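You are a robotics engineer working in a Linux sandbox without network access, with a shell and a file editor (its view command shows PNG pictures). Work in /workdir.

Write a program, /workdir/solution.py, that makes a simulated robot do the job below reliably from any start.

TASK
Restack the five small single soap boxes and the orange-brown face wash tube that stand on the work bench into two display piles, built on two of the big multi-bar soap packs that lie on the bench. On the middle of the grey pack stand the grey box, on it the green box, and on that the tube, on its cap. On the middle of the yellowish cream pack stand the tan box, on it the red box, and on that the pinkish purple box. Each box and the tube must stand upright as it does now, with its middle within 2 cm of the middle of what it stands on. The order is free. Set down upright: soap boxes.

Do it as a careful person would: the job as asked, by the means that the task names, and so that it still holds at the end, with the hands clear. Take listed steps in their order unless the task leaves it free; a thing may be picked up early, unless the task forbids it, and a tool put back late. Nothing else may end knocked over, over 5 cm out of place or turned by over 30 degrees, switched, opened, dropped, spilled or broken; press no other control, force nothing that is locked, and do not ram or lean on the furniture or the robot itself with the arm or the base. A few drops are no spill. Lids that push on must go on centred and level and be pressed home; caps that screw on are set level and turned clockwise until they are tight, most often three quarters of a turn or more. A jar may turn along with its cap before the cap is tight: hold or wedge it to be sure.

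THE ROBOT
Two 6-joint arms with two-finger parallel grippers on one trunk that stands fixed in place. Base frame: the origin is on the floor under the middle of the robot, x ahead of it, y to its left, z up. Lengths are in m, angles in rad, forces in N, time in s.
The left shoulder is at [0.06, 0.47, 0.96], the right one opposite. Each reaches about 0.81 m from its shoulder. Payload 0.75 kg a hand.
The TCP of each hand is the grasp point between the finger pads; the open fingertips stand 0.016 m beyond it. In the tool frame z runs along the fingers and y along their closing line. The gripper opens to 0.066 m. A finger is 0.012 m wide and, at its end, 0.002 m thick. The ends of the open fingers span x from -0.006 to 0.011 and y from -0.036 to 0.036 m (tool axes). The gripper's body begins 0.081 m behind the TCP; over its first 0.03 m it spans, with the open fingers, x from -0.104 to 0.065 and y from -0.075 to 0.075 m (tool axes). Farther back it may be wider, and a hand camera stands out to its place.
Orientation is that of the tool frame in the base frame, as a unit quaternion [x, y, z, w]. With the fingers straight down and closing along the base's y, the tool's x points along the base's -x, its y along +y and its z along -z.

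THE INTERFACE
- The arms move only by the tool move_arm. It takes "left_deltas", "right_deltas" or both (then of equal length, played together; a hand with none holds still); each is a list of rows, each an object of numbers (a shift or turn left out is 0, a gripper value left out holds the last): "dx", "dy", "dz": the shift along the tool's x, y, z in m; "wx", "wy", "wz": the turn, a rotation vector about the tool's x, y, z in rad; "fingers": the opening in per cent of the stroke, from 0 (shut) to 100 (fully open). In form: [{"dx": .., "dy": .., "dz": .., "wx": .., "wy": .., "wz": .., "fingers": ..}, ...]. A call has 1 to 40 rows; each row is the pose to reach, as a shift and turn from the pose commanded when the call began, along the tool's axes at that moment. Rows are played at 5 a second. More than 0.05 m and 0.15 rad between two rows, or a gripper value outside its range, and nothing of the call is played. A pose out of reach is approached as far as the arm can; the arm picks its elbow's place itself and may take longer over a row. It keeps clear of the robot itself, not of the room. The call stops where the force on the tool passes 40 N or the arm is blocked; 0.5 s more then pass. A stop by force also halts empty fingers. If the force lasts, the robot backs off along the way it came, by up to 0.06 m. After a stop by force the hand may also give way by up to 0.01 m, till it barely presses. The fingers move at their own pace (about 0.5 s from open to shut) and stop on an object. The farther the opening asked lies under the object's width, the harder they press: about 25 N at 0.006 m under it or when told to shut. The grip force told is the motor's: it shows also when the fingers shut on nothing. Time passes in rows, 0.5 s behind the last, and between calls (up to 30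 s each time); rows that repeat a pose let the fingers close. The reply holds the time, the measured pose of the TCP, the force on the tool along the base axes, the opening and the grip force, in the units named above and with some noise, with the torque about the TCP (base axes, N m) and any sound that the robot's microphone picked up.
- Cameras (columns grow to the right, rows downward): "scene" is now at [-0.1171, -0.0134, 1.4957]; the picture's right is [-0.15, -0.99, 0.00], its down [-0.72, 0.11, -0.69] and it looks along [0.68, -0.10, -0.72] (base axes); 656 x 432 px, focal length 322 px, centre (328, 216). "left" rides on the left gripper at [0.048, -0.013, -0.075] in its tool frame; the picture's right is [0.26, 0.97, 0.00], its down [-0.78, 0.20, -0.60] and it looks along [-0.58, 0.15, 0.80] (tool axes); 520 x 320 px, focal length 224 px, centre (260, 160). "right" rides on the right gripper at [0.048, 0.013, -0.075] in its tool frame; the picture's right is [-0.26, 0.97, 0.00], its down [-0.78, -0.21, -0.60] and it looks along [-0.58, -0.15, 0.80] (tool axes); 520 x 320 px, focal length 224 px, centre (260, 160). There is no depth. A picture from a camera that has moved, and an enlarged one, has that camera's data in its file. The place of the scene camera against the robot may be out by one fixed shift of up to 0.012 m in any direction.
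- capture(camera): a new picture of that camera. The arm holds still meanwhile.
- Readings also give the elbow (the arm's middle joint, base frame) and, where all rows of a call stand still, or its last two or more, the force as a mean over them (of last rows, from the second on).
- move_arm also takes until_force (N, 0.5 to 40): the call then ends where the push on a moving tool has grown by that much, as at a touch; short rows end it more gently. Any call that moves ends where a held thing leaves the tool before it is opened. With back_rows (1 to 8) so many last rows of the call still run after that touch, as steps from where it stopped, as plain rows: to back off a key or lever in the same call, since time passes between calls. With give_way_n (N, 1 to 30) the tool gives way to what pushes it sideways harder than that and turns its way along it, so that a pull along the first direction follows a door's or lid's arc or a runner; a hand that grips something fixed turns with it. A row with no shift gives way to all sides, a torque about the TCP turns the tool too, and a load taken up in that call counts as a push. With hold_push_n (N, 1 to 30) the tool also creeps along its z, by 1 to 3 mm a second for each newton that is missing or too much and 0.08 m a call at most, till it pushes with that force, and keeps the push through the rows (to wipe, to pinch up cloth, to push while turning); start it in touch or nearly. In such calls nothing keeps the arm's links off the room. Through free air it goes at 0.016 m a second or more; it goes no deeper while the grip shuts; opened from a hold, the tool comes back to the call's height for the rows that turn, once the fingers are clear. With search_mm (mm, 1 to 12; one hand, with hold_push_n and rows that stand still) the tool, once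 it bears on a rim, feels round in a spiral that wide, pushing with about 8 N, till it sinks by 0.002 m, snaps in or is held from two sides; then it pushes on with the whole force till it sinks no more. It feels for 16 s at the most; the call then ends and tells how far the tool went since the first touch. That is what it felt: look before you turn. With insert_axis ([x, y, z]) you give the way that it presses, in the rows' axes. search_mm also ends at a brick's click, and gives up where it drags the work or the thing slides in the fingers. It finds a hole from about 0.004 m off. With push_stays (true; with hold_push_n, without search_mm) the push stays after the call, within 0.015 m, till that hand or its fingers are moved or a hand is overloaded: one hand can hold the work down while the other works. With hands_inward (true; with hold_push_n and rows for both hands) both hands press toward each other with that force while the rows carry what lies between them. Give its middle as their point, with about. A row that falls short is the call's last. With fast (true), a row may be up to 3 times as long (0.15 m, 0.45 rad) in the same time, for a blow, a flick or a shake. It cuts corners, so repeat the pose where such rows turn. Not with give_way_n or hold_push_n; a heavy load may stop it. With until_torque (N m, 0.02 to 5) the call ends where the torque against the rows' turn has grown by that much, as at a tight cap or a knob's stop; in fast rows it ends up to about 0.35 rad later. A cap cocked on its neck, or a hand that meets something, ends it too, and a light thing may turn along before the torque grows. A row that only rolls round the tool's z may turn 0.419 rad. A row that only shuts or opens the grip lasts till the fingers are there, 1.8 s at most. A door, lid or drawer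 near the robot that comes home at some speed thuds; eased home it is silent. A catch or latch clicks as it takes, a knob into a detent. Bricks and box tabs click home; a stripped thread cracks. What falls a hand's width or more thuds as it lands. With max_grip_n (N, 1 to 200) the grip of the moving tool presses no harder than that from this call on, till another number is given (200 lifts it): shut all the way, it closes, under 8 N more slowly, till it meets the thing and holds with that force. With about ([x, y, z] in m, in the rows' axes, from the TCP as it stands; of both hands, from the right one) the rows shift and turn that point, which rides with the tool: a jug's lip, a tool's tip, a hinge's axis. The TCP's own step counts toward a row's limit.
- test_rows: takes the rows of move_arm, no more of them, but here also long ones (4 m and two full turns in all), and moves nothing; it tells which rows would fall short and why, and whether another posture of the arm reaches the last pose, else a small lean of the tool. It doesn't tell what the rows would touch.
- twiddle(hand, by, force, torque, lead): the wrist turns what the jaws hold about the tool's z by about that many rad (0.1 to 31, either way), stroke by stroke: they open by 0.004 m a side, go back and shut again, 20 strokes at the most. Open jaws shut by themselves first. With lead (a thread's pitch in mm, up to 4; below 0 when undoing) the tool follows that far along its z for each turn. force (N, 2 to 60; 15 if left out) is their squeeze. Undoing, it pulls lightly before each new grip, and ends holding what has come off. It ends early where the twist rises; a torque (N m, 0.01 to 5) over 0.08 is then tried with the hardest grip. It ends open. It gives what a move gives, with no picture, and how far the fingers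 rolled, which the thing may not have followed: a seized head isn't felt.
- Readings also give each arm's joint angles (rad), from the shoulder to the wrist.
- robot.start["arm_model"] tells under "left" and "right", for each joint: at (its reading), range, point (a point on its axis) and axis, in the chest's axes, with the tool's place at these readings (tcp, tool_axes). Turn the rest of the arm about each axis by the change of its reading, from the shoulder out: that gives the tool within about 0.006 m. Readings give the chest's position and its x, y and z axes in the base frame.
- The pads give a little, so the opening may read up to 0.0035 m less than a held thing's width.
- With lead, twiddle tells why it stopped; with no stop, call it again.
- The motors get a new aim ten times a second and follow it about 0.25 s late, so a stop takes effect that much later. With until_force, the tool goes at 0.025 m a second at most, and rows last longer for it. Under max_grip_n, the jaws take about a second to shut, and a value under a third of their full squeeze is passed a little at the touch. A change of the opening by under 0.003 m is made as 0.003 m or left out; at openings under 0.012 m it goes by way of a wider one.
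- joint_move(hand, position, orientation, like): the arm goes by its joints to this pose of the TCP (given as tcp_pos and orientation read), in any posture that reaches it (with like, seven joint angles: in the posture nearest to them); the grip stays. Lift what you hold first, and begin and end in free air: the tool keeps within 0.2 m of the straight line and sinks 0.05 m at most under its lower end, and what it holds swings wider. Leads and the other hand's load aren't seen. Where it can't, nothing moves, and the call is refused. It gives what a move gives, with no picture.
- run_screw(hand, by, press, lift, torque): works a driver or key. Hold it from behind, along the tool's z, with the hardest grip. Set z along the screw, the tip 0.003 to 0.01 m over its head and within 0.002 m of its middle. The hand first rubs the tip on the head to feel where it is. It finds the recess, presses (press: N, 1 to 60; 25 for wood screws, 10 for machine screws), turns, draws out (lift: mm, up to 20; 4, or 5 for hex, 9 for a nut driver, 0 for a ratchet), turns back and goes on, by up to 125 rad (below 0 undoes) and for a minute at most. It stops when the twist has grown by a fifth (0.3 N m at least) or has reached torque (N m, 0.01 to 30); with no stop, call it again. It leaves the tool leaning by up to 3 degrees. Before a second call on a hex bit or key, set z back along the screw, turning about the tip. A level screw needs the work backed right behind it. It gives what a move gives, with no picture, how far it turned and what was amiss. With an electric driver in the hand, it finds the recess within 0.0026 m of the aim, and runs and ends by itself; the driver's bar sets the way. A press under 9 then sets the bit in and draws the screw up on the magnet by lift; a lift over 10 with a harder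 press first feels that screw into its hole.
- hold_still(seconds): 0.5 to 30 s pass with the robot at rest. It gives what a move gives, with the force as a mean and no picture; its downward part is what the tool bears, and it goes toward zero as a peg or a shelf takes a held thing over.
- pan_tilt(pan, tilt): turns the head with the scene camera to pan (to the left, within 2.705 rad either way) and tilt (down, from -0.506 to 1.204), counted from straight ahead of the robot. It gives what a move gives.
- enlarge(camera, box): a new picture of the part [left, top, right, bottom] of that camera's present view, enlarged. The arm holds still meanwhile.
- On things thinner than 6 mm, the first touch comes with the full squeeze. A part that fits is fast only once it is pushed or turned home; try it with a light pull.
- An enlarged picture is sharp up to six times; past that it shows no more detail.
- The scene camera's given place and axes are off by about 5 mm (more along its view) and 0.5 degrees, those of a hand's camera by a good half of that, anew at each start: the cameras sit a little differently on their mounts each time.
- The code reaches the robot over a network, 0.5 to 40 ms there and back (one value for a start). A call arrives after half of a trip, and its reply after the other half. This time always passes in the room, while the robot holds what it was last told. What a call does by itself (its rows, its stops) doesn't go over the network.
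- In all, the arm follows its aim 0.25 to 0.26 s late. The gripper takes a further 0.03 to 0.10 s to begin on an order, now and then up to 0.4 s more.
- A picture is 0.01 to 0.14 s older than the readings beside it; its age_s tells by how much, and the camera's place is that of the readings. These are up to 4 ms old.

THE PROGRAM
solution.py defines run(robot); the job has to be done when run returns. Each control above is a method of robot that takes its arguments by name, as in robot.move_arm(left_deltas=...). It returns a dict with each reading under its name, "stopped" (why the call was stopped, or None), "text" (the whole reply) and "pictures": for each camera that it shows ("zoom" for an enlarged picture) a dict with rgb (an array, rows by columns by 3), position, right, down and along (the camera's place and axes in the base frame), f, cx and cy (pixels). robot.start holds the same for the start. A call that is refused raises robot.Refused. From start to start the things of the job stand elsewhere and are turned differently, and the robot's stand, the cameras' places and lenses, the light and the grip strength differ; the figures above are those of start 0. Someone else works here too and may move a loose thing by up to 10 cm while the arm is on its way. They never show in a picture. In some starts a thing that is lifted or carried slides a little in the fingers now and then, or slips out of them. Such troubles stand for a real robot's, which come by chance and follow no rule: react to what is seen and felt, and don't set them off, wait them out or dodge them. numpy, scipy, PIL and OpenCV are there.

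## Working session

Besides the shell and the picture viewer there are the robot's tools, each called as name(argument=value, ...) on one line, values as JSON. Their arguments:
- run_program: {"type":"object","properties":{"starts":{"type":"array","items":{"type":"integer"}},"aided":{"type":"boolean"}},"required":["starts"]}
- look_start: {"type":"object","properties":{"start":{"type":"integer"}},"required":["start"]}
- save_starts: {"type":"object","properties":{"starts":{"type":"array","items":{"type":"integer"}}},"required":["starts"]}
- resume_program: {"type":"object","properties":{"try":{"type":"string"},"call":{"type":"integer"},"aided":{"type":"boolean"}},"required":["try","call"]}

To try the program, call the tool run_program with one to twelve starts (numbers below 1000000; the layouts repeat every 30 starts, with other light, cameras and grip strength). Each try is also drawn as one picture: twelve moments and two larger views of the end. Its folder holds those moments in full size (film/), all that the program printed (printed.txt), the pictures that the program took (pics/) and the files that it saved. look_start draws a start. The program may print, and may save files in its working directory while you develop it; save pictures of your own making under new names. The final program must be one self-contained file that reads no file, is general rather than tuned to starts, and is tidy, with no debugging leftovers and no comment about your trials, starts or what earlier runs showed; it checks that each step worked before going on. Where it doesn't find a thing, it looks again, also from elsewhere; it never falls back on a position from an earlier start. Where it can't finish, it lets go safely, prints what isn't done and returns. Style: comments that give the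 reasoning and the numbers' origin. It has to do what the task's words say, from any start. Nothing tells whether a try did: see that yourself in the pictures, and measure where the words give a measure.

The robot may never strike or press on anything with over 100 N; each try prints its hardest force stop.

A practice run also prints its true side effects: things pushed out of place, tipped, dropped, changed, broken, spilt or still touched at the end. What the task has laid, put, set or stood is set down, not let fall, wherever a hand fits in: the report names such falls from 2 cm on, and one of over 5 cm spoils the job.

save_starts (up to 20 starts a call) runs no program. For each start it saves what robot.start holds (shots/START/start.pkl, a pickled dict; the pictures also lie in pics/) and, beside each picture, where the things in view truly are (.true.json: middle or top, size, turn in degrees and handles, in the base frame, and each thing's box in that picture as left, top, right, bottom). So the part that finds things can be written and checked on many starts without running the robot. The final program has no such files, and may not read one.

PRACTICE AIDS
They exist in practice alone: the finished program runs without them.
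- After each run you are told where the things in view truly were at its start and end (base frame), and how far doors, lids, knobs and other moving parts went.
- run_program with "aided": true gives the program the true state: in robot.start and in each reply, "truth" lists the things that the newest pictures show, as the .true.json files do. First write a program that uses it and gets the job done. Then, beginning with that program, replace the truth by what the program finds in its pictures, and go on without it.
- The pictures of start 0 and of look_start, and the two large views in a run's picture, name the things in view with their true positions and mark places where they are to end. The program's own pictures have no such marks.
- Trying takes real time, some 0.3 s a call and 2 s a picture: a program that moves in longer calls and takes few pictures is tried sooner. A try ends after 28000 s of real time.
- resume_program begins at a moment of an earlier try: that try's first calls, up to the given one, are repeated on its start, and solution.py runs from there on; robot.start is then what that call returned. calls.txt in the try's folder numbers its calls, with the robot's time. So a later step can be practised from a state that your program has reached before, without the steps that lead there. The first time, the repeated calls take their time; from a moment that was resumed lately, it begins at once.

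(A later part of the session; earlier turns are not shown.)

```bash
cd /workdir; cat src/42_motion.py src/50_planning.py
```

```text
# A joint stays put while its aim lies within PLAY of its angle plus SAG. Both were measured
# by jogging the arms (rad; swing, lift, bend, roll, pitch, spin) and are refined on the way.
SAG = np.array([0.0, -0.017, -0.007, 0.0, 0.0, 0.0])
PLAY = np.array([0.002, 0.017, 0.009, 0.003, 0.004, 0.004])
SAG_RANGE = np.array([0.012, 0.03, 0.025, 0.025, 0.025, 0.025])     # how far posture and load change it
# The hand is not where it is read because each joint's zero is off (rad), the head's camera
# is shifted against the robot, and the hand's camera against the hand (m). This is by how much.
ERRORS = np.r_[0.025, 0.012, 0.012, 0.06, 0.04, 0.06, 0.01, 0.01, 0.003, 0.003, 0.003, 0.003]
DRIFT = np.r_[[0.001] * 3, [0.002] * 3, [0.0007] * 3, [0.0] * 3]    # from look to look: the links flex
STROKE = 0.066
# From shoulder to wrist the straight arm measures 0.606 m. Beyond this, the joints' friction
# alone reads as nearly the 40 N at which a move is stopped.
STRETCH = 0.585


def hand_balls():
    """Balls (x, y, z, radius; tool axes) that cover the gripper, the fingers as when shut."""
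    fingers = [(x, side * thick / 2, z, max(thick / 2, 0.004))
               for z, wide, thick in ((0.012, 0.007, 0.004), (0.0, 0.010, 0.007), (-0.012, 0.013, 0.011),
                                      (-0.025, 0.016, 0.014), (-0.04, 0.022, 0.02), (-0.06, 0.025, 0.025))
               for x in (0.002 - wide + thick / 2, 0.002 + wide - thick / 2) for side in (-1, 1)]
    rail = [(x, y, -0.096, 0.018) for x in (-0.014, 0.014) for y in span(0.06, 0.03)]
    camera = [(0.052, y, -0.08, 0.019) for y in (-0.01, 0.01)]
    mount = [(-0.077, 0, -0.11, 0.035)]
    wrist = [(0, 0, -0.13, 0.04), (0, 0, -0.165, 0.045), (0, 0, -0.2, 0.055)]
    return np.array(fingers + rail + camera + mount + wrist), len(fingers)


BALLS, FINGER_BALLS = hand_balls()


class Arm:
    """Moves one arm along true poses, in spite of its friction and its crooked readings."""

    def __init__(self, robot, side):
        self.robot, self.side = robot, side
        self.links = Links(robot.start["arm_model"][side], np.array(robot.start["chest position"]))
        self.errors, self.covariance = np.zeros(12), np.diag(ERRORS ** 2)
        self.sag, self.play, self.way = SAG.copy(), PLAY.copy(), np.zeros(6)
        self.opening = STROKE
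        self.aim = None         # the pose last commanded, while it is known
        self.take(robot.start)

    def take(self, reply):
        self.read = frame(reply[self.side + "_tcp_pos"],
                          Rotation.from_quat(reply[self.side + "_orientation"]).as_matrix())
        self.angles = self.links.solve(self.read)[0]
        self.width, self.joints = reply[self.side + "_grip_width"], list(reply[self.side + "_joint angles"])

    def pose_with(self, errors):
        return shifted(self.links.forward(self.angles + errors[:6]), errors[6:9])

    @property
    def pose(self):
        return self.pose_with(self.errors)

    def slopes(self):
        """How the hand's pose, as its camera tells it, changes with each of the errors."""
        poses = [self.pose_with(errors) @ frame(errors[9:]) for errors in self.errors + 1e-5 * np.eye(13, 12)]
        return np.array([difference(poses[-1], pose) for pose in poses[:-1]]).T / 1e-5

    def spread(self):
        """How far off the hand's pose may still be."""
        slopes = self.slopes()
        return np.sqrt(np.diag(slopes @ self.covariance @ slopes.T)) + doubt(0.002, 0.008)

    def locate(self, step, noise):
        """A camera shows the hand that step away from where it was thought to be (Kalman filter)."""
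        slopes, covariance = self.slopes(), self.covariance + np.diag(DRIFT ** 2)
        gain = covariance @ slopes.T @ np.linalg.inv(slopes @ covariance @ slopes.T + np.diag(noise ** 2))
        self.errors = self.errors + gain @ step
        self.covariance = covariance - gain @ slopes @ covariance

    def distrust(self):
        """A camera does not show what it should: the errors may not be as they were thought."""
        self.covariance = 0.7 * self.covariance + 0.3 * np.diag(ERRORS ** 2)

    def solve(self, poses):
        """The joints' readings, the elbow and the wrist when the hand is truly at these poses."""
        shift = self.errors[6:9]
        angles, elbow, wrist = self.links.solve(frame(-shift) @ poses)
        return angles - self.errors[:6], elbow + shift, wrist + shift

    def body(self, poses, openings):
        """For a stack of tool poses: the strain on the reach (0 at ease, over 1 beyond it),
        and the middles and radii of balls that cover hand and forearm."""
        angles, elbow, wrist = self.solve(poses)
        reach = wrist - self.links.shoulder - self.errors[6:9]
        spare = np.minimum(angles - self.links.low, self.links.high - angles).min(-1)
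        # With the wrist straight (pitch 0), rolled over or above the shoulder, joints would whirl about.
        strain = np.maximum(0, 1 + np.max([(np.linalg.norm(reach, axis=1) - STRETCH) / 0.04,
                                           (0.06 - spare) / 0.15, (0.25 - angles[:, 4]) / 0.3,
                                           (np.abs(angles[:, 3]) - 2.5) / 0.4,
                                           (0.14 - np.hypot(reach[:, 0], reach[:, 1])) / 0.05], axis=0))
        local = np.tile(BALLS[:, :3], (len(poses), 1, 1))
        local[:, :FINGER_BALLS, 1] += np.sign(BALLS[:FINGER_BALLS, 1]) * np.reshape(openings, (-1, 1)) / 2
        forearm = wrist[:, None] + np.arange(1, 7)[:, None] / 6 * (elbow - wrist)[:, None]
        return strain, np.concatenate([apply(poses, local), forearm], 1), np.r_[BALLS[:, 3], 0.055, [0.045] * 5]

    def bulk(self):
        """Balls over the parts of the arm that hide things from the head."""
        _, points, radii = self.body(self.pose[None], self.width)
        return list(zip(points[0, FINGER_BALLS:], radii[FINGER_BALLS:]))

    def view(self):
        picture = self.robot.capture(camera=self.side)["pictures"][self.side]
        return View(picture, self.pose @ frame(self.errors[9:]) @ np.linalg.inv(self.read))

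    def anchor(self):
        """Rows count from the commanded pose, which no reading tells: command one outright.
        Where that is refused, the pose that would hold the arm as it stands is a close guess."""
        self.aim, self.way = self.links.forward(self.within_range(self.angles + self.sag)), np.zeros(6)
        with suppress(self.robot.Refused):
            self.take(self.robot.joint_move(hand=self.side, position=self.aim[:3, 3].tolist(), like=self.joints,
                                            orientation=Rotation.from_matrix(self.aim[:3, :3]).as_quat().tolist()))

    def within_range(self, angles):
        return np.clip(angles, self.links.low + 0.02, self.links.high - 0.02)

    def play_rows(self, aims):
        """Command these poses, a row each; steps over the rows' limits are divided."""
        poses = [self.aim]
        for aim in aims:
            last, step = poses[-1], difference(poses[-1], aim)
            parts = int(max(np.linalg.norm(step[:3]) / 0.048, np.linalg.norm(step[3:]) / 0.13)) + 1
            poses += [nudge(last, step * (part + 1) / parts) for part in range(parts)]
        for first in range(1, len(poses), 40):
            some = poses[first:first + 40]
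            rows = [dict(zip(("dx", "dy", "dz", "wx", "wy", "wz", "fingers"),
                             map(float, [*step[:3, 3], *turn_vector(step[:3, :3]), 100 * self.opening / STROKE])))
                    for step in np.linalg.inv(self.aim) @ some]
            reply = self.robot.move_arm(**{self.side + "_deltas": rows})
            self.take(reply)
            self.aim = some[-1]
            # Sag and a light touch leave the hand up to 0.035 m and 0.07 rad behind its aim.
            behind = difference(self.read, self.aim)
            astray = np.linalg.norm(behind[:3]) > 0.045 or np.linalg.norm(behind[3:]) > 0.12
            if reply["stopped"] or astray or "out of reach" in reply["text"]:     # the robot has changed the aim
                self.anchor()
            if reply["stopped"] or astray:
                raise Trouble(f"the {self.side} arm fell short ({reply['stopped'] or 'it does not follow'})")

    def follow(self, poses, learn=True):
        """Pass through the poses, a row each. Each joint's aim leads by its play, on the side
        that it is moving to. In free air, what is left over teaches sag and play."""
        there, aim = self.angles, self.links.solve(self.aim)[0]
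        way, aims = np.zeros(6), []
        for angles in self.solve(np.array(poses))[0]:
            moves = np.abs(angles - there) > 0.0015
            way = np.where(moves, np.sign(angles - there), way)
            there = np.where(moves, angles, there)
            aim = np.where(moves, there + self.sag + way * self.play, aim)
            aims.append(self.links.forward(self.within_range(aim)))
        self.play_rows(aims + aims[-1:])
        if learn:
            # After a reversal, half of the miss is put down to the play, which was crossed twice.
            change = (way * self.way < 0) * way * (there - self.angles) / 4
            self.play = np.clip(self.play + change, 0.4 * PLAY, 1.7 * PLAY)
            sag = np.where(way != 0, aim - self.angles - way * self.play, self.sag)
            self.sag = np.clip(sag, SAG - SAG_RANGE, SAG + SAG_RANGE)
        self.way = np.where(way != 0, way, self.way) * learn

    def straight(self, goal, pace=0.012, learn=True):
        """Go straight to goal, by pace metres a row."""
        start, step = self.pose, difference(self.pose, goal)
        rows = int(max(np.linalg.norm(step[:3]), 0.25 * np.linalg.norm(step[3:])) / pace) + 1
        self.follow([nudge(start, step * (row + 1) / rows) for row in range(rows)], learn)

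    def settle(self, goal, within=0.002):
        """Correct until the hand is within that many metres, and ten times as many rad, of goal."""
        for _ in range(4):
            miss = difference(self.pose, goal)
            if max(np.linalg.norm(miss[:3]), np.linalg.norm(miss[3:]) / 10) < within:
                return
            self.straight(goal, 0.008)
        if np.linalg.norm(self.pose[:3, 3] - goal[:3, 3]) > 0.006:
            raise Trouble(f"the {self.side} hand is held back")

    def grip(self, opening):
        self.opening = opening
        self.play_rows([self.aim] * 2)


# ---------------------------------------------------------------- planning

BACK = 0.07         # the fingers come and go along themselves over this length
LIFT = 0.03         # things are lifted this far, and checked, before they are carried off
HOVER = 0.055       # and brought in this high: one that slides leaves the fingers within 0.05 m
NEAR = 0.16         # what stands this near a thing may meet the hand that takes it
ROOM = 0.025        # wanted around the robot on its way: it cuts corners and sags


def grasps_of(thing):
    """Tool poses in the thing's frame, with the opening and the cost of each. The fingers close
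    near its centre of mass and so deep that it may slide some way, across its y if they can."""
    leans = np.arange(-24, 24) * np.pi / 24
    across_x, across_y, across_z = turn(np.pi / 2 * UP), np.eye(3), turn([np.pi / 2, 0, 0])
    if thing.is_tube:
        # At heights of 0.07 to 0.11 m it is 36 to 23 mm thick. Across its x it fits the fingers
        # only low down, where it is 50 mm wide, and only if they come from the side.
        kinds = [((0, 0, -0.015), across_y, leans, STROKE, 0.0), ((0, 0, 0.005), across_y, leans, STROKE, 0.3),
                 ((0, 0, 0.025), across_y, leans, 0.06, 1.5)]
        kinds += [((0, y, -0.012), across_x, leans[np.abs(np.sin(leans)) > 0.7], STROKE, 2.5 + 200 * abs(y))
                  for y in span(0.006, 0.006)]
    else:       # the narrow opening leaves 9 mm a side, for close neighbours
        kinds = [((x, 0, z), across_y, leans, opening, 130 * abs(z) + 110 * abs(x) + 70 * (STROKE - opening))
                 for x in span(0.018, 0.018) for z in (0, 0.012) for opening in (STROKE, 0.055)]
        kinds += [((x, -side * 0.008, 0), across_z, leans[side * np.cos(leans) > 0.5], STROKE, 60 * abs(x))
                  for x in span(0.018, 0.018) for side in (-1, 1)]      # for a box that lies flat
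    grasps = [(frame(place, axes @ tool_axes(half, sign * lean)), opening, cost)
              for place, axes, some, opening, cost in kinds for half, sign in ((0, 1), (np.pi, -1)) for lean in some]
    return tuple(map(np.array, zip(*grasps)))


class Planner:
    """Finds grasps, places and ways for one arm among what the scene holds."""

    def __init__(self, arm, scene):
        self.arm, self.scene = arm, scene

    def gaps(self, points, radii, others):
        """Least distance from each set of balls to the bench, the walls and the others,
        and to the clutter, whose height is only known to be no more than is mapped."""
        left, right = self.scene.walls[1], self.scene.walls[0]
        solid = np.minimum(points[..., 2] - BENCH_Z + 0.005, np.minimum(left + 0.1 - points[..., 1], points[..., 1] - right))
        for other, where in others:
            near = np.linalg.norm(points - where[:3, 3], axis=-1) < 0.2
            solid[near] = np.minimum(solid[near], distance_to(other, where, points[near]))
        clutter = self.scene.look_up(self.scene.clutter, points)
        return (solid - radii).min(-1), (clutter - radii).min(-1)

    def hidden(self, points, radii, spots, eye):
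        """For each set of balls, the share of its spots that they hide from eye."""
        rays = unit(eye - spots)
        along = np.einsum("nsk,nbk->nsb", rays, points) - (rays * spots).sum(-1)[..., None]
        square = ((points[:, None] - spots[:, :, None]) ** 2).sum(-1) - along ** 2
        return ((square < radii ** 2) & (along > 0)).any(-1).mean(-1)

    def costs(self, thing, stands, grasps, others, watched=False):
        """How awkward it is to take up or set down the thing, for each stand (rows) and grasp
        (columns); infinite where it can't be done. If watched, the head has to see the thing."""
        local, openings = grasps[:2]
        costs = np.full((len(stands), len(local)), np.inf)
        # The fingers close level and point downward, if need be with the hand's camera above them.
        x, y, z = np.moveaxis(np.einsum("sk,gkj->sgj", stands[:, 2, :3], local[:, :3, :3]), -1, 0)
        pairs = np.argwhere((np.abs(y) < 0.35) & (z < -0.05) & (x < 0.72))
        for first in range(0, len(pairs), 1000):
            rows, columns = pairs[first:first + 1000].T
            costs[rows, columns] = self.awkwardness(thing, stands[rows], stands[rows] @ local[columns],
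                                                    openings[columns], others, watched)
        return costs

    def awkwardness(self, thing, stands, hands, openings, others, watched):
        """The cost of each of these tool poses at the thing on its stand, and of the ways to and from it."""
        strain, gap, clutter = np.zeros(len(hands)), np.ones(len(hands)), np.ones(len(hands))
        for rise, back in ((HOVER if watched else LIFT, 0), (0, BACK), (0, BACK / 2), (0, 0)):
            alive = np.flatnonzero((strain <= 1.2) & (gap > 0.004))
            poses = frame(rise * UP) @ hands[alive] @ frame((0, 0, -back))
            more, points, radii = self.arm.body(poses, openings[alive])
            gaps = self.gaps(points, radii, others)
            strain[alive], gap[alive] = np.maximum(strain[alive], more), np.minimum(gap[alive], gaps[0])
            clutter[alive] = np.minimum(clutter[alive], gaps[1])
        inside = apply(np.linalg.inv(stands[alive]), points[:, FINGER_BALLS:])
        gap[alive] = np.minimum(gap[alive], (distance_to(thing, np.eye(4), inside) - radii[FINGER_BALLS:]).min(-1))
        cost = (3 * strain ** 2 + 3 * strain ** 8 + (np.maximum(0.022 - gap, 0) / 0.007) ** 2
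                + (np.maximum(0.018 - clutter, 0) / 0.007) ** 2 + 0.5 * (1 + hands[:, 2, 2])
                + 6 * np.maximum(hands[:, 2, 0] + 0.25, 0)      # from straight above the camera sees one face only
                + 20 * np.maximum(hands[:, 2, 0] - 0.3, 0))
        if watched:
            spots = apply(stands[alive], thing.spots[::len(thing.spots) // 12])
            cost[alive] += 6 * self.hidden(points, radii, spots, self.scene.plain.eye) ** 2
            if thing.is_tube:   # its swing in the fingers shows best along their closing line
                cost += 3 * (np.cross(hands[:, :3, 1], unit(hands[:, :3, 3] - self.scene.plain.eye))[:, 2]) ** 2
        return np.where((strain <= 1.2) & (gap > 0.004), cost, np.inf)

    def viewpoint(self, target, heading, lean, distance, thing=None):
        """A roomy pose, with about that heading, lean and distance, that has the target (where
        the thing stands) in plain view."""
        choices = grid(span(1.5, 0.3), [0.1, 0.35, 0.6, 0.85], distance + np.arange(4) * 0.03)
        poses = np.array([frame(target, tool_axes(heading + swing, slant)) @ frame((0.035, 0, -back))
                          for swing, slant, back in choices])
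        strain, points, radii = self.arm.body(poses, STROKE)
        gap, clutter = self.gaps(points, radii, self.scene.placed())
        sight = np.linspace(target, apply(poses, np.array([[0.048, 0, -0.075]]))[:, 0], 12, axis=1)
        free = self.gaps(sight, 0.0, self.scene.placed(thing))[0]
        cost = (np.abs(choices[:, 0]) + np.abs(choices[:, 1] - lean) + 8 * choices[:, 2] + strain ** 2
                + 100 * (np.maximum(0.05 - gap, 0) + np.maximum(0.03 - clutter, 0) + np.maximum(0.025 - free, 0)))
        cost[(strain > 0.8) | (gap < 0.03)] = np.inf
        if not np.isfinite(cost.min()):
            raise Trouble(f"the {self.arm.side} hand has no place to look from")
        return poses[cost.argmin()]

    def station(self, pose):
        """A pose as the wrist's place and the tool's heading, roll and pitch. Blending these keeps
        the wrist within reach and a held thing upright."""
        wrist = pose[:3, 3] - self.arm.links.hand * pose[:3, 2]
        heading, roll, pitch = Rotation.from_matrix(pose[:3, :3]).as_euler("ZXY")
        swing = np.arctan2(*(wrist - self.arm.links.shoulder)[1::-1])
        return np.r_[wrist, swing + (heading - swing + np.pi) % (2 * np.pi) - np.pi, roll, pitch % (2 * np.pi)]

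    def poses_along(self, stations, pace):
        """Poses through the stations, at most pace metres apart, starting and ending gently."""
        steps = np.diff(stations, axis=0)
        lengths = np.r_[0, np.cumsum(np.linalg.norm(steps[:, :3], axis=1)
                                     + 0.2 * np.linalg.norm(steps[:, 3:], axis=1) + 1e-9)]
        count = int(lengths[-1] / pace) + 5
        speeds = np.minimum(np.minimum(np.arange(count) + 1, count - np.arange(count)), 5)
        marks = np.cumsum(speeds) / speeds.sum() * lengths[-1]
        blend = np.array([np.interp(marks, lengths, column) for column in stations.T]).T
        poses = np.tile(np.eye(4), (count, 1, 1))
        poses[:, :3, :3] = Rotation.from_euler("ZXY", blend[:, 3:]).as_matrix()
        poses[:, :3, 3] = blend[:, :3] + self.arm.links.hand * poses[:, :3, 2]
        return poses

    def detours(self, ends):
        """Lists of stations from one end to the other, the shortest first: up, drawn in
        toward the shoulder and across, turning on the way, before it or after it."""
        shoulder, ways = self.arm.links.shoulder, [ends]
        for rise, radius in grid([-0.06, -0.03, 0, 0.02, 0.04, 0.07, 0.1, 0.14, 0.18, 0.24], [0.6, 0.48, 0.38, 0.28]):
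            up = ends.copy()
            up[:, 2] = np.maximum(ends[:, 2], ends[:, 2].max() + rise)
            out = up[:, :2] - shoulder[:2]
            length = np.linalg.norm(out, axis=1, keepdims=True)
            most = np.sqrt(np.maximum((STRETCH - 0.02) ** 2 - (up[:, 2:3] - shoulder[2]) ** 2, 0.04))
            up[:, :2] = shoulder[:2] + unit(out) * np.minimum(length, most)
            near = up.copy()
            near[:, :2] = shoulder[:2] + unit(out) * np.minimum(np.minimum(length, most), radius)
            for middle in ([], [np.r_[near[0, :3], near[1, 3:]]], [np.r_[near[1, :3], near[0, 3:]]]):
                ways.append(np.array([ends[0], up[0], near[0], *middle, near[1], up[1], ends[1]]))
                ways.append(np.array([ends[0], near[0], *middle, near[1], ends[1]]))
        return sorted(ways, key=lambda way: np.linalg.norm(np.diff(way, axis=0) * [1, 1, 1, 0.2, 0.2, 0.2], axis=1).sum())

    def route(self, start, goal, load=None, held=None, pace=0.035):
        """Poses from start to goal with room all along, or None. A load rides at held in the hand."""
        others, best = self.scene.placed(load), (-np.inf, None)
        for way in self.detours(np.array([self.station(start), self.station(goal)])):
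            poses = np.r_[start[None], self.poses_along(way, 0.02)]
            strain, points, radii = self.arm.body(poses, STROKE if load is None else self.arm.width)
            if strain.max() > max(1.0, strain[0], strain[-1]) + 0.05:
                continue
            rooms = self.gaps(points, radii, others)
            gap = rooms[0]
            if load is not None:    # it is given room to slide as well
                spots = apply(poses @ held, np.r_[load.spots[::3], load.shape.corners[::1 + 3 * load.is_tube]])
                hanging, slid = (self.gaps(spots - depth * UP, 0.0, others) for depth in (0, HOVER - ROOM))
                gap, rooms = np.minimum(gap, hanging[0]), np.min([rooms, hanging, slid], axis=0)
            # Near its ends a way can't have more room than they have.
            gone = np.r_[0, np.cumsum(np.linalg.norm(np.diff(poses[:, :3, 3], axis=0), axis=1))]
            spare = [(room - np.minimum(ROOM, np.minimum(room[0] + 0.15 * gone, room[-1] + 0.15 * (gone[-1] - gone)))).min()
                     for room in rooms]
            score = min(spare[0], 0) + 0.5 * min(spare[1] + 0.005, 0)
            if gap.min() > min(0.004, gap[0], gap[-1]) - 0.001 and score > best[0]:
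                best = score, way
            if best[0] > -0.002:
                break
        return None if best[1] is None else self.poses_along(best[1], pace)
```

```bash
cd /workdir; cat src/60_handling.py
```

```text
# ---------------------------------------------------------------- taking up and setting down

EMPTY = 0.003       # fingers that shut further hold nothing, not even the tube by its crimp


def heading_of(hand):
    return np.arctan2(-hand[0, 1], hand[1, 1])


class Hand:
    """One arm at work: it looks, grasps, carries and sets down, and checks each of these."""

    def __init__(self, arm, scene):
        self.arm, self.scene = arm, scene
        self.planner = Planner(arm, scene)
        self.load = self.held = None        # the thing in the fingers, and its pose in the tool frame
        self.looks = 0
        # Over its own shoulder the hand is out of the head's view of the bench.
        self.home = frame(arm.links.shoulder + [0.2, 0, 0.2], tool_axes(0, 0))

    def route(self, goal):
        route = self.planner.route(self.arm.pose, goal, self.load, self.held, 0.04 if self.load is None else 0.025)
        if route is None:
            raise Trouble(f"the {self.arm.side} hand finds no free way")
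        return route

    def park(self):
        if np.linalg.norm(self.arm.pose[:3, 3] - self.home[:3, 3]) > 0.04:
            self.arm.follow(self.route(self.home), learn=False)     # folded up, it sags less than at work
            self.arm.anchor()

    def edge_away(self):
        """Go 5 cm straight, whichever way leaves the most room."""
        arm, hand = self.arm, self.arm.pose

        def room(way):
            strain, points, radii = arm.body(np.array([shifted(hand, far * way) for far in (0.015, 0.03, 0.05)]), arm.width)
            return self.planner.gaps(points, radii, self.scene.placed())[0].sum() - max(strain.max() - 1, 0)

        ways = unit(np.array([-hand[:3, 2], UP, UP - hand[:3, 2], self.home[:3, 3] - hand[:3, 3]]))
        arm.straight(shifted(hand, 0.05 * max(ways, key=room)), learn=False)

    def sight(self, thing, wide=False):
        """Find the thing with the hand's camera, and from that where the hand truly is; False if
        it isn't there. If wide, the other things in the picture help to fix the hand's turn."""
        arm, placed = self.arm, self.scene.placed
        view, hand, spread = arm.view(), arm.pose, arm.spread()
        camera, middle, found = view.pose, hand[:3, 3], []
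        things = [thing] + [other for other, where in placed(thing) if wide and view.holds(view.project(where[:3, 3]))
                            and np.linalg.norm(where[:3, 3] - view.eye) < 0.5]

        def poses_of(step):
            return [nudge(other.pose, step, middle) for other in things]

        for lead in things[:3]:
            view.pose = camera
            reach = min(0.05, 2 * (spread[:3].max() + spread[3:].max() * np.linalg.norm(lead.position - middle)))
            step = difference(lead.pose, track(view, lead, lead.pose, reach, placed(lead), spread, middle), middle)
            for reaches in ((0.006, 0.003), (0.0015, 0.001)) * wide:
                pairs = list(zip(things, poses_of(step)))
                sights = [(view, other, [pair for pair in pairs if pair[0] is not other]) for other in things]
                step = fit(sights, poses_of, spread, step, reaches)
            change = np.linalg.inv(nudge(np.eye(4), step, middle))
            view.pose = change @ camera
            beliefs, areas = np.array([evidence(view, other, other.pose, placed(other)) for other in things]).T
            found.append((np.average(beliefs, weights=areas + 1e-6), beliefs[0], change))
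            if found[-1][0] > CERTAIN:
                break
        _, belief, change = max(found, key=lambda result: result[0])
        if belief < CONFIRMED:
            return False
        # From close by, the tube's smooth side tells little of how far off and how tilted it is.
        noise = doubt(0.001, 0.005) if len(things) > 1 else doubt(0.001, 0.015) * (6 if thing.is_tube else 1)
        arm.locate(difference(hand, change @ hand), noise)
        view.pose = change @ camera
        learn_print(view, thing, thing.pose, placed(thing))
        if wide:
            self.scene.carve(view, view.scale(thing.position))
        return True

    def look_at(self, thing, heading, lean=0.4):
        self.arm.follow(self.route(self.planner.viewpoint(thing.position, heading, lean, 0.11, thing)))
        self.scene.check_near(thing.position, NEAR)
        if self.sight(thing, wide=True):
            return True
        self.arm.distrust()
        return False

    def true_up(self):
        """Looks at boxes from three sides set the joints' zeros apart, so that the hand's pose
        is known to about 2 mm and half a degree wherever it goes."""
        shoulder = self.arm.links.shoulder
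        boxes = [thing for thing, _ in self.scene.placed() if thing.is_box]
        while self.looks < 3:
            if not boxes:
                raise Trouble(f"the {self.arm.side} hand's camera can't make out any box")
            swing, lean, distance = ((0.9, 0.3, 0.4), (0.0, 0.8, 0.6), (-0.9, 0.5, 0.45))[self.looks]
            box = min(boxes, key=lambda box: abs(np.linalg.norm(box.position - shoulder) - distance))
            if self.look_at(box, np.arctan2(*(box.position - shoulder)[1::-1]) + swing * np.sign(shoulder[1]), lean):
                self.looks += 1
            else:
                boxes.remove(box)

    def seek(self, thing):
        """Look for a thing that the head can't see: from the side, and from higher than the tube."""
        target = np.r_[(MID_BENCH if thing.last is None else thing.last)[:2], BENCH_Z + 0.03]
        heading = np.arctan2(*(target - self.arm.links.shoulder)[1::-1]) - 0.5 * np.sign(self.home[1, 3])
        self.arm.follow(self.route(self.planner.viewpoint(target, heading, 0.35, 0.22)))
        view = self.arm.view()
        self.scene.find_again(thing, view, lambda *_: view)

    def check_load(self):
        """See how the load sits in the fingers. Returns how far (m) it has slid or swung, or None
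        if no camera shows it. The hand's camera is too near the tube to see it swing."""
        arm, thing, before, hand = self.arm, self.load, self.held, self.arm.pose
        if arm.width < EMPTY:
            raise Trouble(f"the {thing.name} has slipped out")
        thing.pose = hand @ before
        for by_head in [True] if thing.is_tube else [False, True]:
            view = self.scene.close_up(thing, thing.pose, 0.035) if by_head else arm.view()
            others = self.scene.placed(thing) if by_head else []
            pose = track_in_hand(view, thing, hand, before, others)
            belief, area = evidence(view, thing, pose, others)
            slid = np.linalg.norm(apply(pose, thing.shape.corners) - apply(thing.pose, thing.shape.corners), axis=1).max()
            if belief > (CONFIRMED if slid < 0.008 else 0.6) and area > 1e-3:
                thing.pose, self.held = pose, np.linalg.inv(hand) @ pose
                learn_print(view, thing, pose, others)
                return slid
        return None

    def watch_load(self):
        """Find the load with the head's camera, which also shows what it is to stand on."""
        arm, thing, hand = self.arm, self.load, self.arm.pose
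        if thing.is_tube:       # check_load has just done so
            return
        guess, others = hand @ self.held, self.scene.placed(thing)
        view = self.scene.close_up(thing, guess)
        pose = track(view, thing, guess, 0.008, others, arm.spread())
        belief, area = evidence(view, thing, pose, others)
        if belief > CONFIRMED and area > 1e-3:
            arm.locate(difference(guess, pose, hand[:3, 3]), doubt(0.0015, 0.012))
        thing.pose = arm.pose @ self.held

    def scoop(self, goal):
        """A box that lies flat leaves the open fingers 1 mm a side. With the hand rolled, one
        finger comes down beside it and pushes it a little; then the other swings down over its edge."""
        tip = frame((0, STROKE / 2, 0.016))
        for out, back, roll in ((0.006, 0.04, 0.25), (0.006, 0.019, 0.25), (-0.003, 0.019, 0.25),
                                (-0.005, 0.019, 0.0), (-0.005, 0.0, 0.0)):
            stop = goal @ tip @ frame((0, out, -back), turn([roll, 0, 0])) @ np.linalg.inv(tip)
            self.arm.straight(stop, 0.008)
            self.arm.settle(stop)

    def close_in(self, thing, grasp):
        """From BACK before the grasp, bring the fingers around the thing, looking on the way."""
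        arm, tight = self.arm, thing.is_box and abs(grasp[2, 1]) > 0.5
        self.scene.check_near(thing.position, NEAR)
        for back in (0.04, 0.04) if tight else (0.04, 0.0, 0.0):
            # Either camera's word will do: the head's only refines less.
            if not self.sight(thing) and self.scene.still_there(thing) <= CONFIRMED:
                raise Trouble(f"neither camera shows the {thing.name} in its place")
            stop = thing.pose @ grasp @ frame((0, 0, -back))
            if np.linalg.norm(stop[:3, 3] - arm.pose[:3, 3]) > 0.01:
                arm.straight(stop)
            arm.settle(stop, 0.002 + back / 40)
        if tight:
            self.scoop(thing.pose @ grasp)

    def pick(self, thing, grasp, opening):
        """Take the thing up. If it slides toward the fingertips as it is lifted, set it back and
        take hold again."""
        arm = self.arm
        for retries in (2, 1, 0):
            arm.opening, stand = opening, thing.pose
            arm.follow(self.route(stand @ grasp @ frame((0, 0, -BACK))))
            self.close_in(thing, grasp)
            arm.grip(0.0)
            self.load, self.held = thing, np.linalg.inv(arm.pose) @ thing.pose
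            self.check_load()
            arm.straight(shifted(arm.pose, (LIFT + 0.004) * UP), 0.007)     # the load makes the arm sag
            if (self.check_load() or 0) < 0.015 or not retries:
                return
            self.put(stand)

    def carry(self, stand):
        """Bring the load over the stand. False if it has shifted so far that this needs a new plan."""
        arm, thing = self.arm, self.load
        route = self.route(shifted(stand, HOVER * UP) @ np.linalg.inv(self.held))
        # It is checked once more before it comes over anything, in case it hangs lower by then.
        far = np.flatnonzero(np.linalg.norm(apply(route, self.held[None, :3, 3])[:, 0] - stand[:3, 3], axis=1) > 0.11)
        if len(far) > 6:
            arm.follow(self.route(route[far[-1]]))
            if (self.check_load() or 0) > 0.005:
                return False
            route = self.route(route[-1])
        arm.follow(route)
        slid = self.check_load()
        if slid is None:
            raise Trouble(f"no camera shows how the {thing.name} is held")
        return slid < 0.012

    def put(self, stand):
        """Lower the load from over the stand until it rests there, let go and draw back."""
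        arm, thing = self.arm, self.load
        for height in (0.02, 0.007):
            if thing.position[2] - stand[2, 3] > height - 0.005:
                self.watch_load()
                goal = shifted(stand, height * UP) @ np.linalg.inv(self.held)
                arm.straight(goal, 0.006)
                arm.settle(goal)
                self.check_load()
        self.scene.check_near(stand[:3, 3], 0.03, thing)
        self.watch_load()
        goal = stand @ np.linalg.inv(self.held)
        arm.settle(shifted(goal, 0.006 * UP))
        self.touch_down(goal, 0.02)
        thing.pose = stand
        self.let_go()

    def touch_down(self, start, most):
        """Lower the hand from start until the load rests, or by most. The force reading is
        mostly friction; the touch shows as the hand falling behind its aim."""
        for depth in np.arange(0, most, 0.003):
            self.arm.straight(shifted(start, -depth * UP), 0.004, learn=False)
            if self.arm.pose[2, 3] - start[2, 3] + depth > 0.005:
                return

    def let_go(self):
        arm = self.arm
        arm.grip(min(STROKE, arm.width + 0.022))
        self.load = None
        arm.straight(arm.pose @ frame((0, 0, -BACK)))
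        arm.opening = STROKE

    def withdraw(self):
        """Take the hand home, unless it holds something. A load that has slipped out is given
        room as if it stood right below, until it has been found."""
        arm, gone = self.arm, None
        if self.load is not None:
            if arm.width >= EMPTY:
                return
            gone, self.load = self.load, None
            below = arm.pose @ self.held
            gone.pose = shifted(below, -min(0.05, below[2, 3] - BENCH_Z - gone.size[2] / 2) * UP)
        try:
            for _ in range(3):
                _, points, radii = arm.body(arm.pose[None], arm.width)
                roomy = self.planner.gaps(points, radii, self.scene.placed())[0][0] > 0.012
                if roomy and self.planner.route(arm.pose, self.home) is not None:
                    break
                self.edge_away()
            arm.opening = STROKE
            self.park()
        finally:
            if gone is not None:
                gone.lose()

    def abandon(self):
        """Set the load down on whatever is below it, by touch alone."""
        self.load.pose = self.arm.pose @ self.held
        self.touch_down(self.arm.pose, self.load.position[2] - BENCH_Z)
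        self.load.pose = self.arm.pose @ self.held
        self.let_go()
```

```bash
cd /workdir; cat src/70_job.py debug.py
```

```text
# ---------------------------------------------------------------- the job

PILES = (("grey pack", "grey box", "green box", "tube"), ("cream pack", "tan box", "red box", "purple box"))
CENTRED = 0.012     # of the 2 cm allowed; the rest is left for the error of seeing it
Plan = namedtuple("Plan", "cost hand thing grasp opening stands stand")


def rests_on(thing, support):
    """The thing's distance from the support's middle if it is on top of it, else None."""
    if thing is support or thing.pose is None or support.pose is None:
        return None
    foot = thing.position[2] - rest_height(thing, thing.pose[:3, :3])
    top = support.position[2] + rest_height(support, -support.pose[:3, :3])
    off = np.linalg.norm((thing.position - support.position)[:2])
    return off if abs(foot - top) < 0.012 and off < 0.075 else None


def stands_on(thing, support):
    off = rests_on(thing, support)
    return off is not None and off < CENTRED and tilt(thing.pose) < 0.1


def on_bench(thing):
    return thing.position[2] - rest_height(thing, thing.pose[:3, :3]) < BENCH_Z + 0.012


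def dearer(plan, cost):
    return plan._replace(cost=plan.cost + cost)


def cheapest(plans):
    return min(plans, key=lambda plan: plan.cost)


class Job:
    def __init__(self, robot):
        self.scene = Scene(robot, [Arm(robot, side) for side in ("left", "right")])
        self.hands = [Hand(arm, self.scene) for arm in self.scene.arms]
        self.piles = [[self.scene.things[name] for name in pile] for pile in PILES]
        self.mishaps = Trouble, robot.Refused, ValueError, cv2.error    # the last two from useless pictures
        self.setbacks = 0       # troubles since the last move that worked
        self.tried = []         # the plans begun since then
        self.moves = Counter()  # how often each thing has been moved

    def resting_on(self, support):
        return [thing for thing, _ in self.scene.placed() if rests_on(thing, support) is not None]

    def open_steps(self):
        """(level, thing, support) for the lowest thing of each pile that isn't in its place."""
        steps = [next(((level, thing, support) for level, (support, thing) in enumerate(zip(pile, pile[1:]))
                       if not stands_on(thing, support)), None) for pile in self.piles]
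        return [step for step in steps if step]

    def pile_stands(self, thing, support, above=0.0):
        """Poses on or above the support's middle, and their costs: a box is steadiest in line with a box."""
        yaws = np.arange(48) * np.pi / 24
        middle = support.position + UP * ((support.size[2] + thing.size[2]) / 2 + above)
        stands = nudge(frame(middle, support.pose[:3, :3]), slide(np.c_[0 * yaws, 0 * yaws, yaws]))
        return stands, np.abs(np.sin(yaws)) * (thing.is_box and support.is_box)

    def bench_stands(self, thing, rests=(np.eye(3),), claimed=()):
        """Poses on bare parts of the bench, out of the way of the piles and of the claimed balls,
        and their costs."""
        scene = self.scene
        places = grid(np.arange(0.28, 0.62, 0.03), np.arange(-0.56, 0.57, 0.04), [BENCH_Z + 0.01])
        room = np.minimum(scene.look_up(distance_transform_edt(scene.on_bench) * CELL, places),
                          scene.look_up(scene.clutter, places))
        for other, where in scene.placed(thing):
            room = np.minimum(room, distance_to(other, where, places) - 0.03 * other.is_pack)
        cost = 30 * np.maximum(0.11 - room, 0) + 3 * np.linalg.norm((places - thing.position)[:, :2], axis=1)
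        for points, radii in claimed:
            apart = points - places[:, None]
            apart[..., 2] = np.maximum(apart[..., 2] - thing.size[2], 0)
            cost += 60 * np.maximum(0.07 - (np.linalg.norm(apart, axis=2) - radii).min(1), 0)
        cost[room < 0.065] = np.inf
        chosen = peaks(-cost, places, 14 // len(rests), 0.055)
        yaws = np.arange(12) * np.pi / 6
        stands = [frame((*places[index, :2], BENCH_Z + rest_height(thing, rest)), turn(yaw * UP) @ rest)
                  for index in chosen for rest in rests for yaw in yaws]
        return np.reshape(stands, (-1, 4, 4)), np.repeat(cost[chosen], len(rests) * len(yaws))

    def plan(self, thing, stands, hands, without=None):
        """The least awkward way to bring the thing from where it is to one of the stands,
        supposing that without were out of the way."""
        others = [pair for pair in self.scene.placed(thing) if pair[0] is not without]
        grasps, best = grasps_of(thing), Plan(np.inf, None, thing, None, None, stands, None)
        for hand in hands:
            take = hand.planner.costs(thing, thing.pose[None], grasps, others)[0] + grasps[2]
            for tried in self.tried:        # what has just failed is not done the same way again
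                if tried.hand is hand and tried.thing is thing:
                    take += 3 * (np.linalg.norm(grasps[0] - tried.grasp, axis=(1, 2)) < 0.5)
            usable = np.flatnonzero(np.isfinite(take))
            leave = hand.planner.costs(thing, stands[0], [column[usable] for column in grasps], others, True)
            total = take[usable] + leave + stands[1][:, None]
            if total.min(initial=np.inf) < best.cost:
                row, column = np.unravel_index(total.argmin(), total.shape)
                best = Plan(total.min(), hand, thing, grasps[0][usable[column]], grasps[1][usable[column]],
                            stands, stands[0][row])
        return best

    def by_way_of(self, thing, stopovers, goals):
        """A move to one of the stopovers, with the cost of taking the thing on to the goals included."""
        grasps, others = grasps_of(thing), self.scene.placed(thing)
        onward = np.full(len(stopovers[0]), np.inf)
        for hand in self.hands:
            leave = hand.planner.costs(thing, goals[0], grasps, others, True) + goals[1][:, None] + grasps[2]
            leave = leave.min(0, initial=np.inf)
            usable = np.flatnonzero(leave < leave.min() + 12)
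            take = hand.planner.costs(thing, stopovers[0], [column[usable] for column in grasps], others)
            onward = np.minimum(onward, (take + leave[usable]).min(1, initial=np.inf))
        return self.plan(thing, (stopovers[0], stopovers[1] + onward), self.hands)

    def claims(self, but):
        """Balls over the room that the hands will need to take up the boxes that are still to be piled."""
        claimed = []
        for pack, *things in self.piles:
            for level, thing in enumerate(things):
                loose = thing.is_box and thing is not but and thing.pose is not None and on_bench(thing)
                if loose and pack.pose is not None:
                    plan = self.plan(thing, self.pile_stands(thing, pack, level * thing.size[2]), self.hands, but)
                    if np.isfinite(plan.cost):
                        poses = [pose @ plan.grasp @ frame((0, 0, -back))
                                 for pose in (thing.pose, plan.stand) for back in (0, BACK)]
                        _, points, radii = plan.hand.arm.body(np.array(poses), STROKE)
                        claimed.append((points.reshape(-1, 3), np.tile(radii, len(poses))))
        return claimed

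    def aside(self, thing):
        """A move that stands the thing on the bench, or first what lies on it. A hand turns a
        thing by a quarter at most, so a box that lies flat or upside down is stood on end first."""
        for other in self.resting_on(thing):
            return self.aside(other)
        stands = self.bench_stands(thing, claimed=self.claims(thing))
        plan = self.plan(thing, stands, self.hands)
        if thing.is_box and not np.isfinite(plan.cost):
            return self.by_way_of(thing, self.bench_stands(thing, thing.rests[1]), stands)
        return plan

    def next_move(self, thing, support):
        """Straight to the pile if that is easy; else by way of the bench, with a new grasp;
        else whatever is in the way is set aside. Each extra move costs, the more so if repeated."""
        for other in self.resting_on(thing) + self.resting_on(support):
            if other is not thing:
                return self.aside(other)
        goals = self.pile_stands(thing, support)
        plans = [self.plan(thing, goals, self.hands)]
        if plans[0].cost > 7:
            upright = tilt(thing.pose) < 0.3
            plan = self.by_way_of(thing, self.bench_stands(thing), goals) if upright else self.aside(thing)
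            plans.append(dearer(plan, 3 + 2 * self.moves[thing]))
        for other, where in self.scene.placed(thing):
            least = cheapest(plans).cost
            if least > 12 and on_bench(other) and not other.is_pack and np.linalg.norm(where[:3, 3] - thing.position) < 0.25:
                freed = self.plan(thing, goals, self.hands, other).cost + 5 + 4 * self.moves[other]
                if freed < least:
                    plans.append(dearer(self.aside(other), freed))
        return cheapest(plans)

    def fetch(self, steps):
        """Take up the thing that is best moved next. Low levels go first, so that the arms
        need not pass tall piles, and the tube, which topples easily, comes last."""
        plans = []
        for _, thing, support in sorted(steps, key=lambda step: (step[1].is_tube, step[0])):
            enough = plans and plans[0].cost < (np.inf if thing.is_tube else 5)
            if thing.pose is not None and support.pose is not None and not enough:
                plans.append(dearer(self.next_move(thing, support), 4 * len(plans)))
        if not plans or not np.isfinite(cheapest(plans).cost):
            raise Trouble("nothing that is left can be found and reached")
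        plan = cheapest(plans)
        hand, thing = plan.hand, plan.thing
        try:
            heading = heading_of(thing.pose @ plan.grasp)
            if not any(hand.look_at(thing, heading + swing, lean) for swing, lean in ((0, 0.4), (0.6, 0.7), (-0.6, 0.7))):
                hand.looks = 0
                raise Trouble(f"the hand's camera does not show the {thing.name} in its place")
            better = self.plan(thing, plan.stands, [hand])      # that look has cleared up the clutter
            plan = better if np.isfinite(better.cost) else plan
        finally:
            self.tried.append(plan)
        hand.pick(thing, plan.grasp, plan.opening)
        self.moves[thing] += 1
        return plan

    def deliver(self, hand, stands):
        """Set the load down on the best of the stands for the way it now sits in the fingers."""
        thing = hand.load
        for _ in range(4):
            grasp = np.linalg.inv(hand.held)[None], np.array([hand.arm.width + 0.022]), np.zeros(1)
            costs = hand.planner.costs(thing, stands[0], grasp, self.scene.placed(thing), True)[:, 0] + stands[1]
            if not np.isfinite(costs).any():
                raise Awkward(f"the {thing.name} can't be set down there as it is held")
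            stand = stands[0][costs.argmin()]
            if hand.carry(stand):
                self.scene.check_near(stand[:3, 3], NEAR, thing)
                return hand.put(stand)
        raise Trouble(f"the {thing.name} keeps sliding")

    def unload(self, hand):
        """A load left over from trouble goes on to its pile if it can, else to the bench."""
        thing = hand.load
        hand.check_load()
        self.scene.refresh(thing)
        for _, due, support in self.open_steps():
            free = support.pose is not None and self.resting_on(support) in ([], [thing])
            if due is thing and free and self.setbacks < 3:
                with suppress(Awkward):
                    return self.deliver(hand, self.pile_stands(thing, support))
        for rests in thing.rests:
            with suppress(Awkward):
                return self.deliver(hand, self.bench_stands(thing, rests))
        hand.abandon()

    def step(self):
        """One move of one thing. True if there was nothing left to do."""
        for hand in self.hands:
            hand.withdraw()
            if hand.load is not None:
                self.unload(hand)
                hand.withdraw()
        if self.scene.filled is None:
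            self.scene.first_survey()
        self.scene.refresh()
        if not self.open_steps():
            return True
        for hand in self.hands:
            hand.true_up()
            for thing in self.scene.missing():
                with suppress(Trouble):
                    hand.seek(thing)
            hand.withdraw()
        if self.open_steps():
            plan = self.fetch(self.open_steps())
            self.deliver(plan.hand, plan.stands)
        return False

    def give_up(self):
        for hand in self.hands:
            with suppress(*self.mishaps):
                if hand.load is not None and hand.arm.width >= EMPTY:
                    hand.abandon()
                hand.withdraw()
        for pile in self.piles:
            for support, thing in zip(pile, pile[1:]):
                if not stands_on(thing, support):
                    print(f"Not done: the {thing.name} is not seen to stand on the {support.name}.")

    def run(self):
        for hand in self.hands:
            hand.arm.anchor()
            hand.arm.straight(hand.home, 0.03, learn=False)
        self.scene.aim_head()
        for _ in range(40):     # six moves do it if nothing is in the way and nothing slips
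            try:
                if self.step():
                    print("Both piles stand.")
                    return
                self.setbacks, self.tried = 0, []
            except self.mishaps as trouble:
                print(f"Trouble: {trouble}.")
                self.setbacks += 1
                if self.setbacks > 6:
                    break
        self.give_up()


def run(robot):
    Job(robot).run()


# ======== practice-only instrumentation ========
import pickle as _pk, time as _tm, traceback as _tb
_run = run
cv2.setNumThreads(1)
_TRUE={'dusty rose soap pack':'grey pack','dusty lemon soap pack':'cream pack','menthol soap box':'grey box','aloe soap box':'green box','clay face wash tube':'tube','shea soap box':'tan box','tulsi soap box':'red box','honey soap box':'purple box'}
np.set_printoptions(suppress=True, linewidth=200, precision=1)
class _Rec:
    def __init__(s, robot):
        s.r, s.start, s.Refused, s.log, s.truth, s.t, s.n, s.npic = robot, robot.start, robot.Refused, [], {}, 0, 0, 0
    def __getattr__(s, k):
        def f(**kw):
            r = getattr(s.r, k)(**kw); s.n += 1; s.t = r.get('t', s.t)
            if r.get('pictures'): s.npic += 1
            for t in r.get('truth', []) or []:
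                if t['name'] in _TRUE and r.get('pictures'):
                    n = _TRUE[t['name']]; old = s.truth.get(n); s.truth[n] = t
                    if old and n not in _G.get('busy', ()) and np.abs(np.subtract(old['centre'], t['centre'])).max() > 0.0025:
                        _p('!! truth: %s moved %s -> %s yaw %s->%s tilt %s' % (n, old['centre'], t['centre'], old['yaw'], t['yaw'], t['tilt']))
            d = {a: v for a, v in r.items() if a not in ('text',)}
            if d.get('pictures'):
                d['pictures'] = {c: dict(p, rgb=cv2.imencode('.jpg', np.ascontiguousarray(p['rgb']), [1, 95])[1]) for c, p in d['pictures'].items()}
            s.log.append((k, kw, d))
            if r.get('stopped'): _p('!! stopped', r['stopped'])
            return r
        return f
_G = {}
_OUT = []
def _p(*a):
    line = ' '.join(map(str, ('%3d %5.1f' % (_G['R'].n, _G['R'].t),) + a)); _OUT.append(line)
    open('trace.txt', 'w').write('\n'.join(_OUT) + '\n')
_print = print
def print(*a):
    _p('SAYS', *a); _print(*a)
def _f(d): return '[%.1f %.1f %.1f|%.1f %.1f %.1f]' % (*(d[:3] * 1e3), *np.degrees(d[3:]))
def _tr(th):
    t = _G['R'].truth.get(th.name)
    if t is None or th.pose is None: return ''
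    return 'err %s tilt %s/%.1f' % ((th.position - t['centre']) * 1e3 - _G.get('off', 0), t['tilt'], np.degrees(tilt(th.pose)))
def _wrap(cls, name, before, after):
    o = getattr(cls, name) if isinstance(cls, type) else cls[name]
    def f(*a, **k):
        b = before(*a, **k) if before else None
        try: r = o(*a, **k)
        except Trouble as e:
            _p('TROUBLE in', name, e, _G.get('ag')); raise
        if after: after(b, r, *a, **k)
        return r
    if isinstance(cls, type): setattr(cls, name, f)
    else: cls[name] = f
def _ev(b, r, view, thing, *a):
    _G.update(ag='b%.2f a%.0f' % (r[0], r[1] * 1e4)); _G.setdefault('all', {})[thing.name] = '%s%.2f/%.0f' % (thing.name[:4] + thing.name[-1], r[0], r[1] * 1e4)
_wrap(globals(), 'evidence', None, _ev)
def _surveyed(b, r, s):
    T = _G['R'].truth; E = [(t.position - T[n]['centre']) * 1e3 for n, t in s.things.items() if n in T and t.pose is not None]
    if E: _G['off'] = np.mean(E, 0) * [1, 1, 0]
    _p('survey', {n: None if t.pose is None else np.round(t.position[:2], 3).tolist() for n, t in s.things.items()}, _G.get('off'))
_wrap(Scene, 'first_survey', None, _surveyed)
_wrap(Scene, 'still_there', None, lambda b, r, s, th: (r < 0.6 or 'v' in _FLAGS) and _p('  still', th.name, _G['ag'], _tr(th)))
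_wrap(Hand, 'sight', lambda s, *a, **k: (_G.update(all={}), s.arm.pose)[1], lambda b, r, s, th, *a, **k: _p('  sight' if r else '  MISS', th.name, _f(difference(b, s.arm.pose)), *_G['all'].values(), *(('dq', np.degrees(s.arm.errors[:6]), s.arm.errors[6:] * 1e3) if k.get('wide') else ())))
_wrap(Hand, 'check_load', lambda s: (_G.update(ag=''), s.held)[1], lambda b, r, s, *a, **k: _p('  load', _f(difference(b, s.held, np.zeros(3))), _G['ag'], 'w%.1f' % (s.arm.width * 1e3), _tr(s.load)))
_wrap(Hand, 'watch_load', lambda s, *a: s.arm.pose @ s.held, lambda b, r, s, *a: _p('  watch', _f(difference(b, s.load.pose)), _G['ag'], _tr(s.load), s.load.position * 1e3))
_wrap(Hand, 'pick', lambda s, th, g, o: (_G.update(busy=[th.name]), _p('PICK', s.arm.side, th.name, 'lean %.0f' % np.degrees(np.arccos(-(th.pose @ g)[2, 2])), 'head %.0f' % np.degrees(np.arctan2(-(th.pose @ g)[0, 1], (th.pose @ g)[1, 1])), g[:3, 3] * 1e3, o)), None)
_wrap(Hand, 'put', lambda s, st, *a: _p('PUT', st[:3, 3] * 1e3), None)
_wrap(Hand, 'let_go', lambda s: _p('  letgo', _f(difference(s.load.pose, s.arm.pose @ s.held))), lambda b, r, s: (_G['R'].truth.pop(_G['busy'][0], None) if _G.get('busy') else 0, _G.update(busy=[])))
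_wrap(Job, 'next_move', None, lambda b, r, s, th, su: _p('plan', th.name, '->', r.thing.name, '%.1f' % r.cost, len(r.stands[0])))
_wrap(Scene, 'find_again', None, lambda b, r, s, th, *a: _p('  find', th.name, '%.2f' % th.score, _tr(th), _G['R'].truth.get(th.name, {}).get('centre'), _G['R'].truth.get(th.name, {}).get('tilt')))
_wrap(Arm, 'follow', None, lambda b, r, s, poses, learn=True: 'm' in _FLAGS and _p('    move', len(poses), 'miss', _f(difference(poses[-1], s.pose)), 'sag', s.sag * 1e3, 'play', s.play * 1e3, '' if learn else 'CONTACT'))
_CASES = []
def _case(name):
    def before(view, thing, *a):
        a = [[(o.name, w) for o, w in x] if isinstance(x, list) else x for x in a]
        _CASES.append((name, _G['R'].n, view.pose.copy(), view.white, view.balls, thing.name, thing.print.astype(np.float16), thing.sharpness.astype(np.float16), a))
    _wrap(globals(), name, before, None)
for _n in ('track', 'track_in_hand'): _case(_n)
_step = Job.step
def _dropping(job):
    if 'd' in _FLAGS and job.scene.filled is None:
        job.scene.first_survey()
        for h in job.hands: h.true_up(); h.withdraw()
        rng = np.random.default_rng(int(abs(job.scene.things['tube'].position[0]) * 1e6))
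        for name in _DROPS:
          try:
            th = job.scene.things[name]; plan = job.plan(th, job.bench_stands(th), job.hands); h = plan.hand
            h.look_at(th, heading_of(th.pose @ plan.grasp)); h.pick(th, plan.grasp, plan.opening); h.carry(plan.stand)
            spins = np.array([[1.0, 0, 0], [-1.0, 0, 0], [0.85, 0, 0], [-0.85, 0, 0], [0.7, 0, 0], [-0.7, 0, 0]]) * (1 if th.is_box else 0.55)
            if name == 'tan box': spins = spins[:, [1, 0, 2]] * 1.2
            for spin in spins @ th.pose[:3, :3].T:
                goal = nudge(h.arm.pose, np.r_[0, 0, 0.02, spin]); st, pts, rad = h.arm.body(np.array([nudge(h.arm.pose, np.r_[0, 0, 0.02, spin] * k) for k in (0.25, 0.5, 0.75, 1)]), STROKE)
                if st.max() < 1 and h.planner.gaps(pts, rad, job.scene.placed(th))[0].min() > 0.01: break
            else: goal = h.arm.pose
            h.arm.straight(goal); h.arm.grip(STROKE); job.scene.robot.hold_still(seconds=1.0)
            h.arm.straight(shifted(h.arm.pose, 0.02 * UP)); h.arm.grip(0.0); _G.update(busy=[]); _p('DROPPED', name)
            h.withdraw(); job.scene.refresh()
          except Trouble as e: _p('drop trouble', e); h.withdraw(); job.scene.refresh()
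    return _step(job)
Job.step = _dropping
_DROPS = ('tube', 'grey box', 'tan box')
def run(robot):
    R = _G['R'] = _Rec(robot); t0 = _tm.time()
    try: _run(R)
    except Exception: print(_tb.format_exc())
    _p('real %.0f s, cpu %.0f s, pictures %d, mem %d' % (_tm.time() - t0, _tm.process_time(), R.npic, __import__('resource').getrusage(0).ru_maxrss / 1024))
    if _G['R'].truth: _p('END', {n: (t['centre'], t['tilt']) for n, t in R.truth.items()})
    _pk.dump(_CASES, open('cases.pkl', 'wb'))
    _pk.dump((R.log, {k: v for k, v in robot.start.items() if k != 'pictures'}), open('log.pkl', 'wb'))
```

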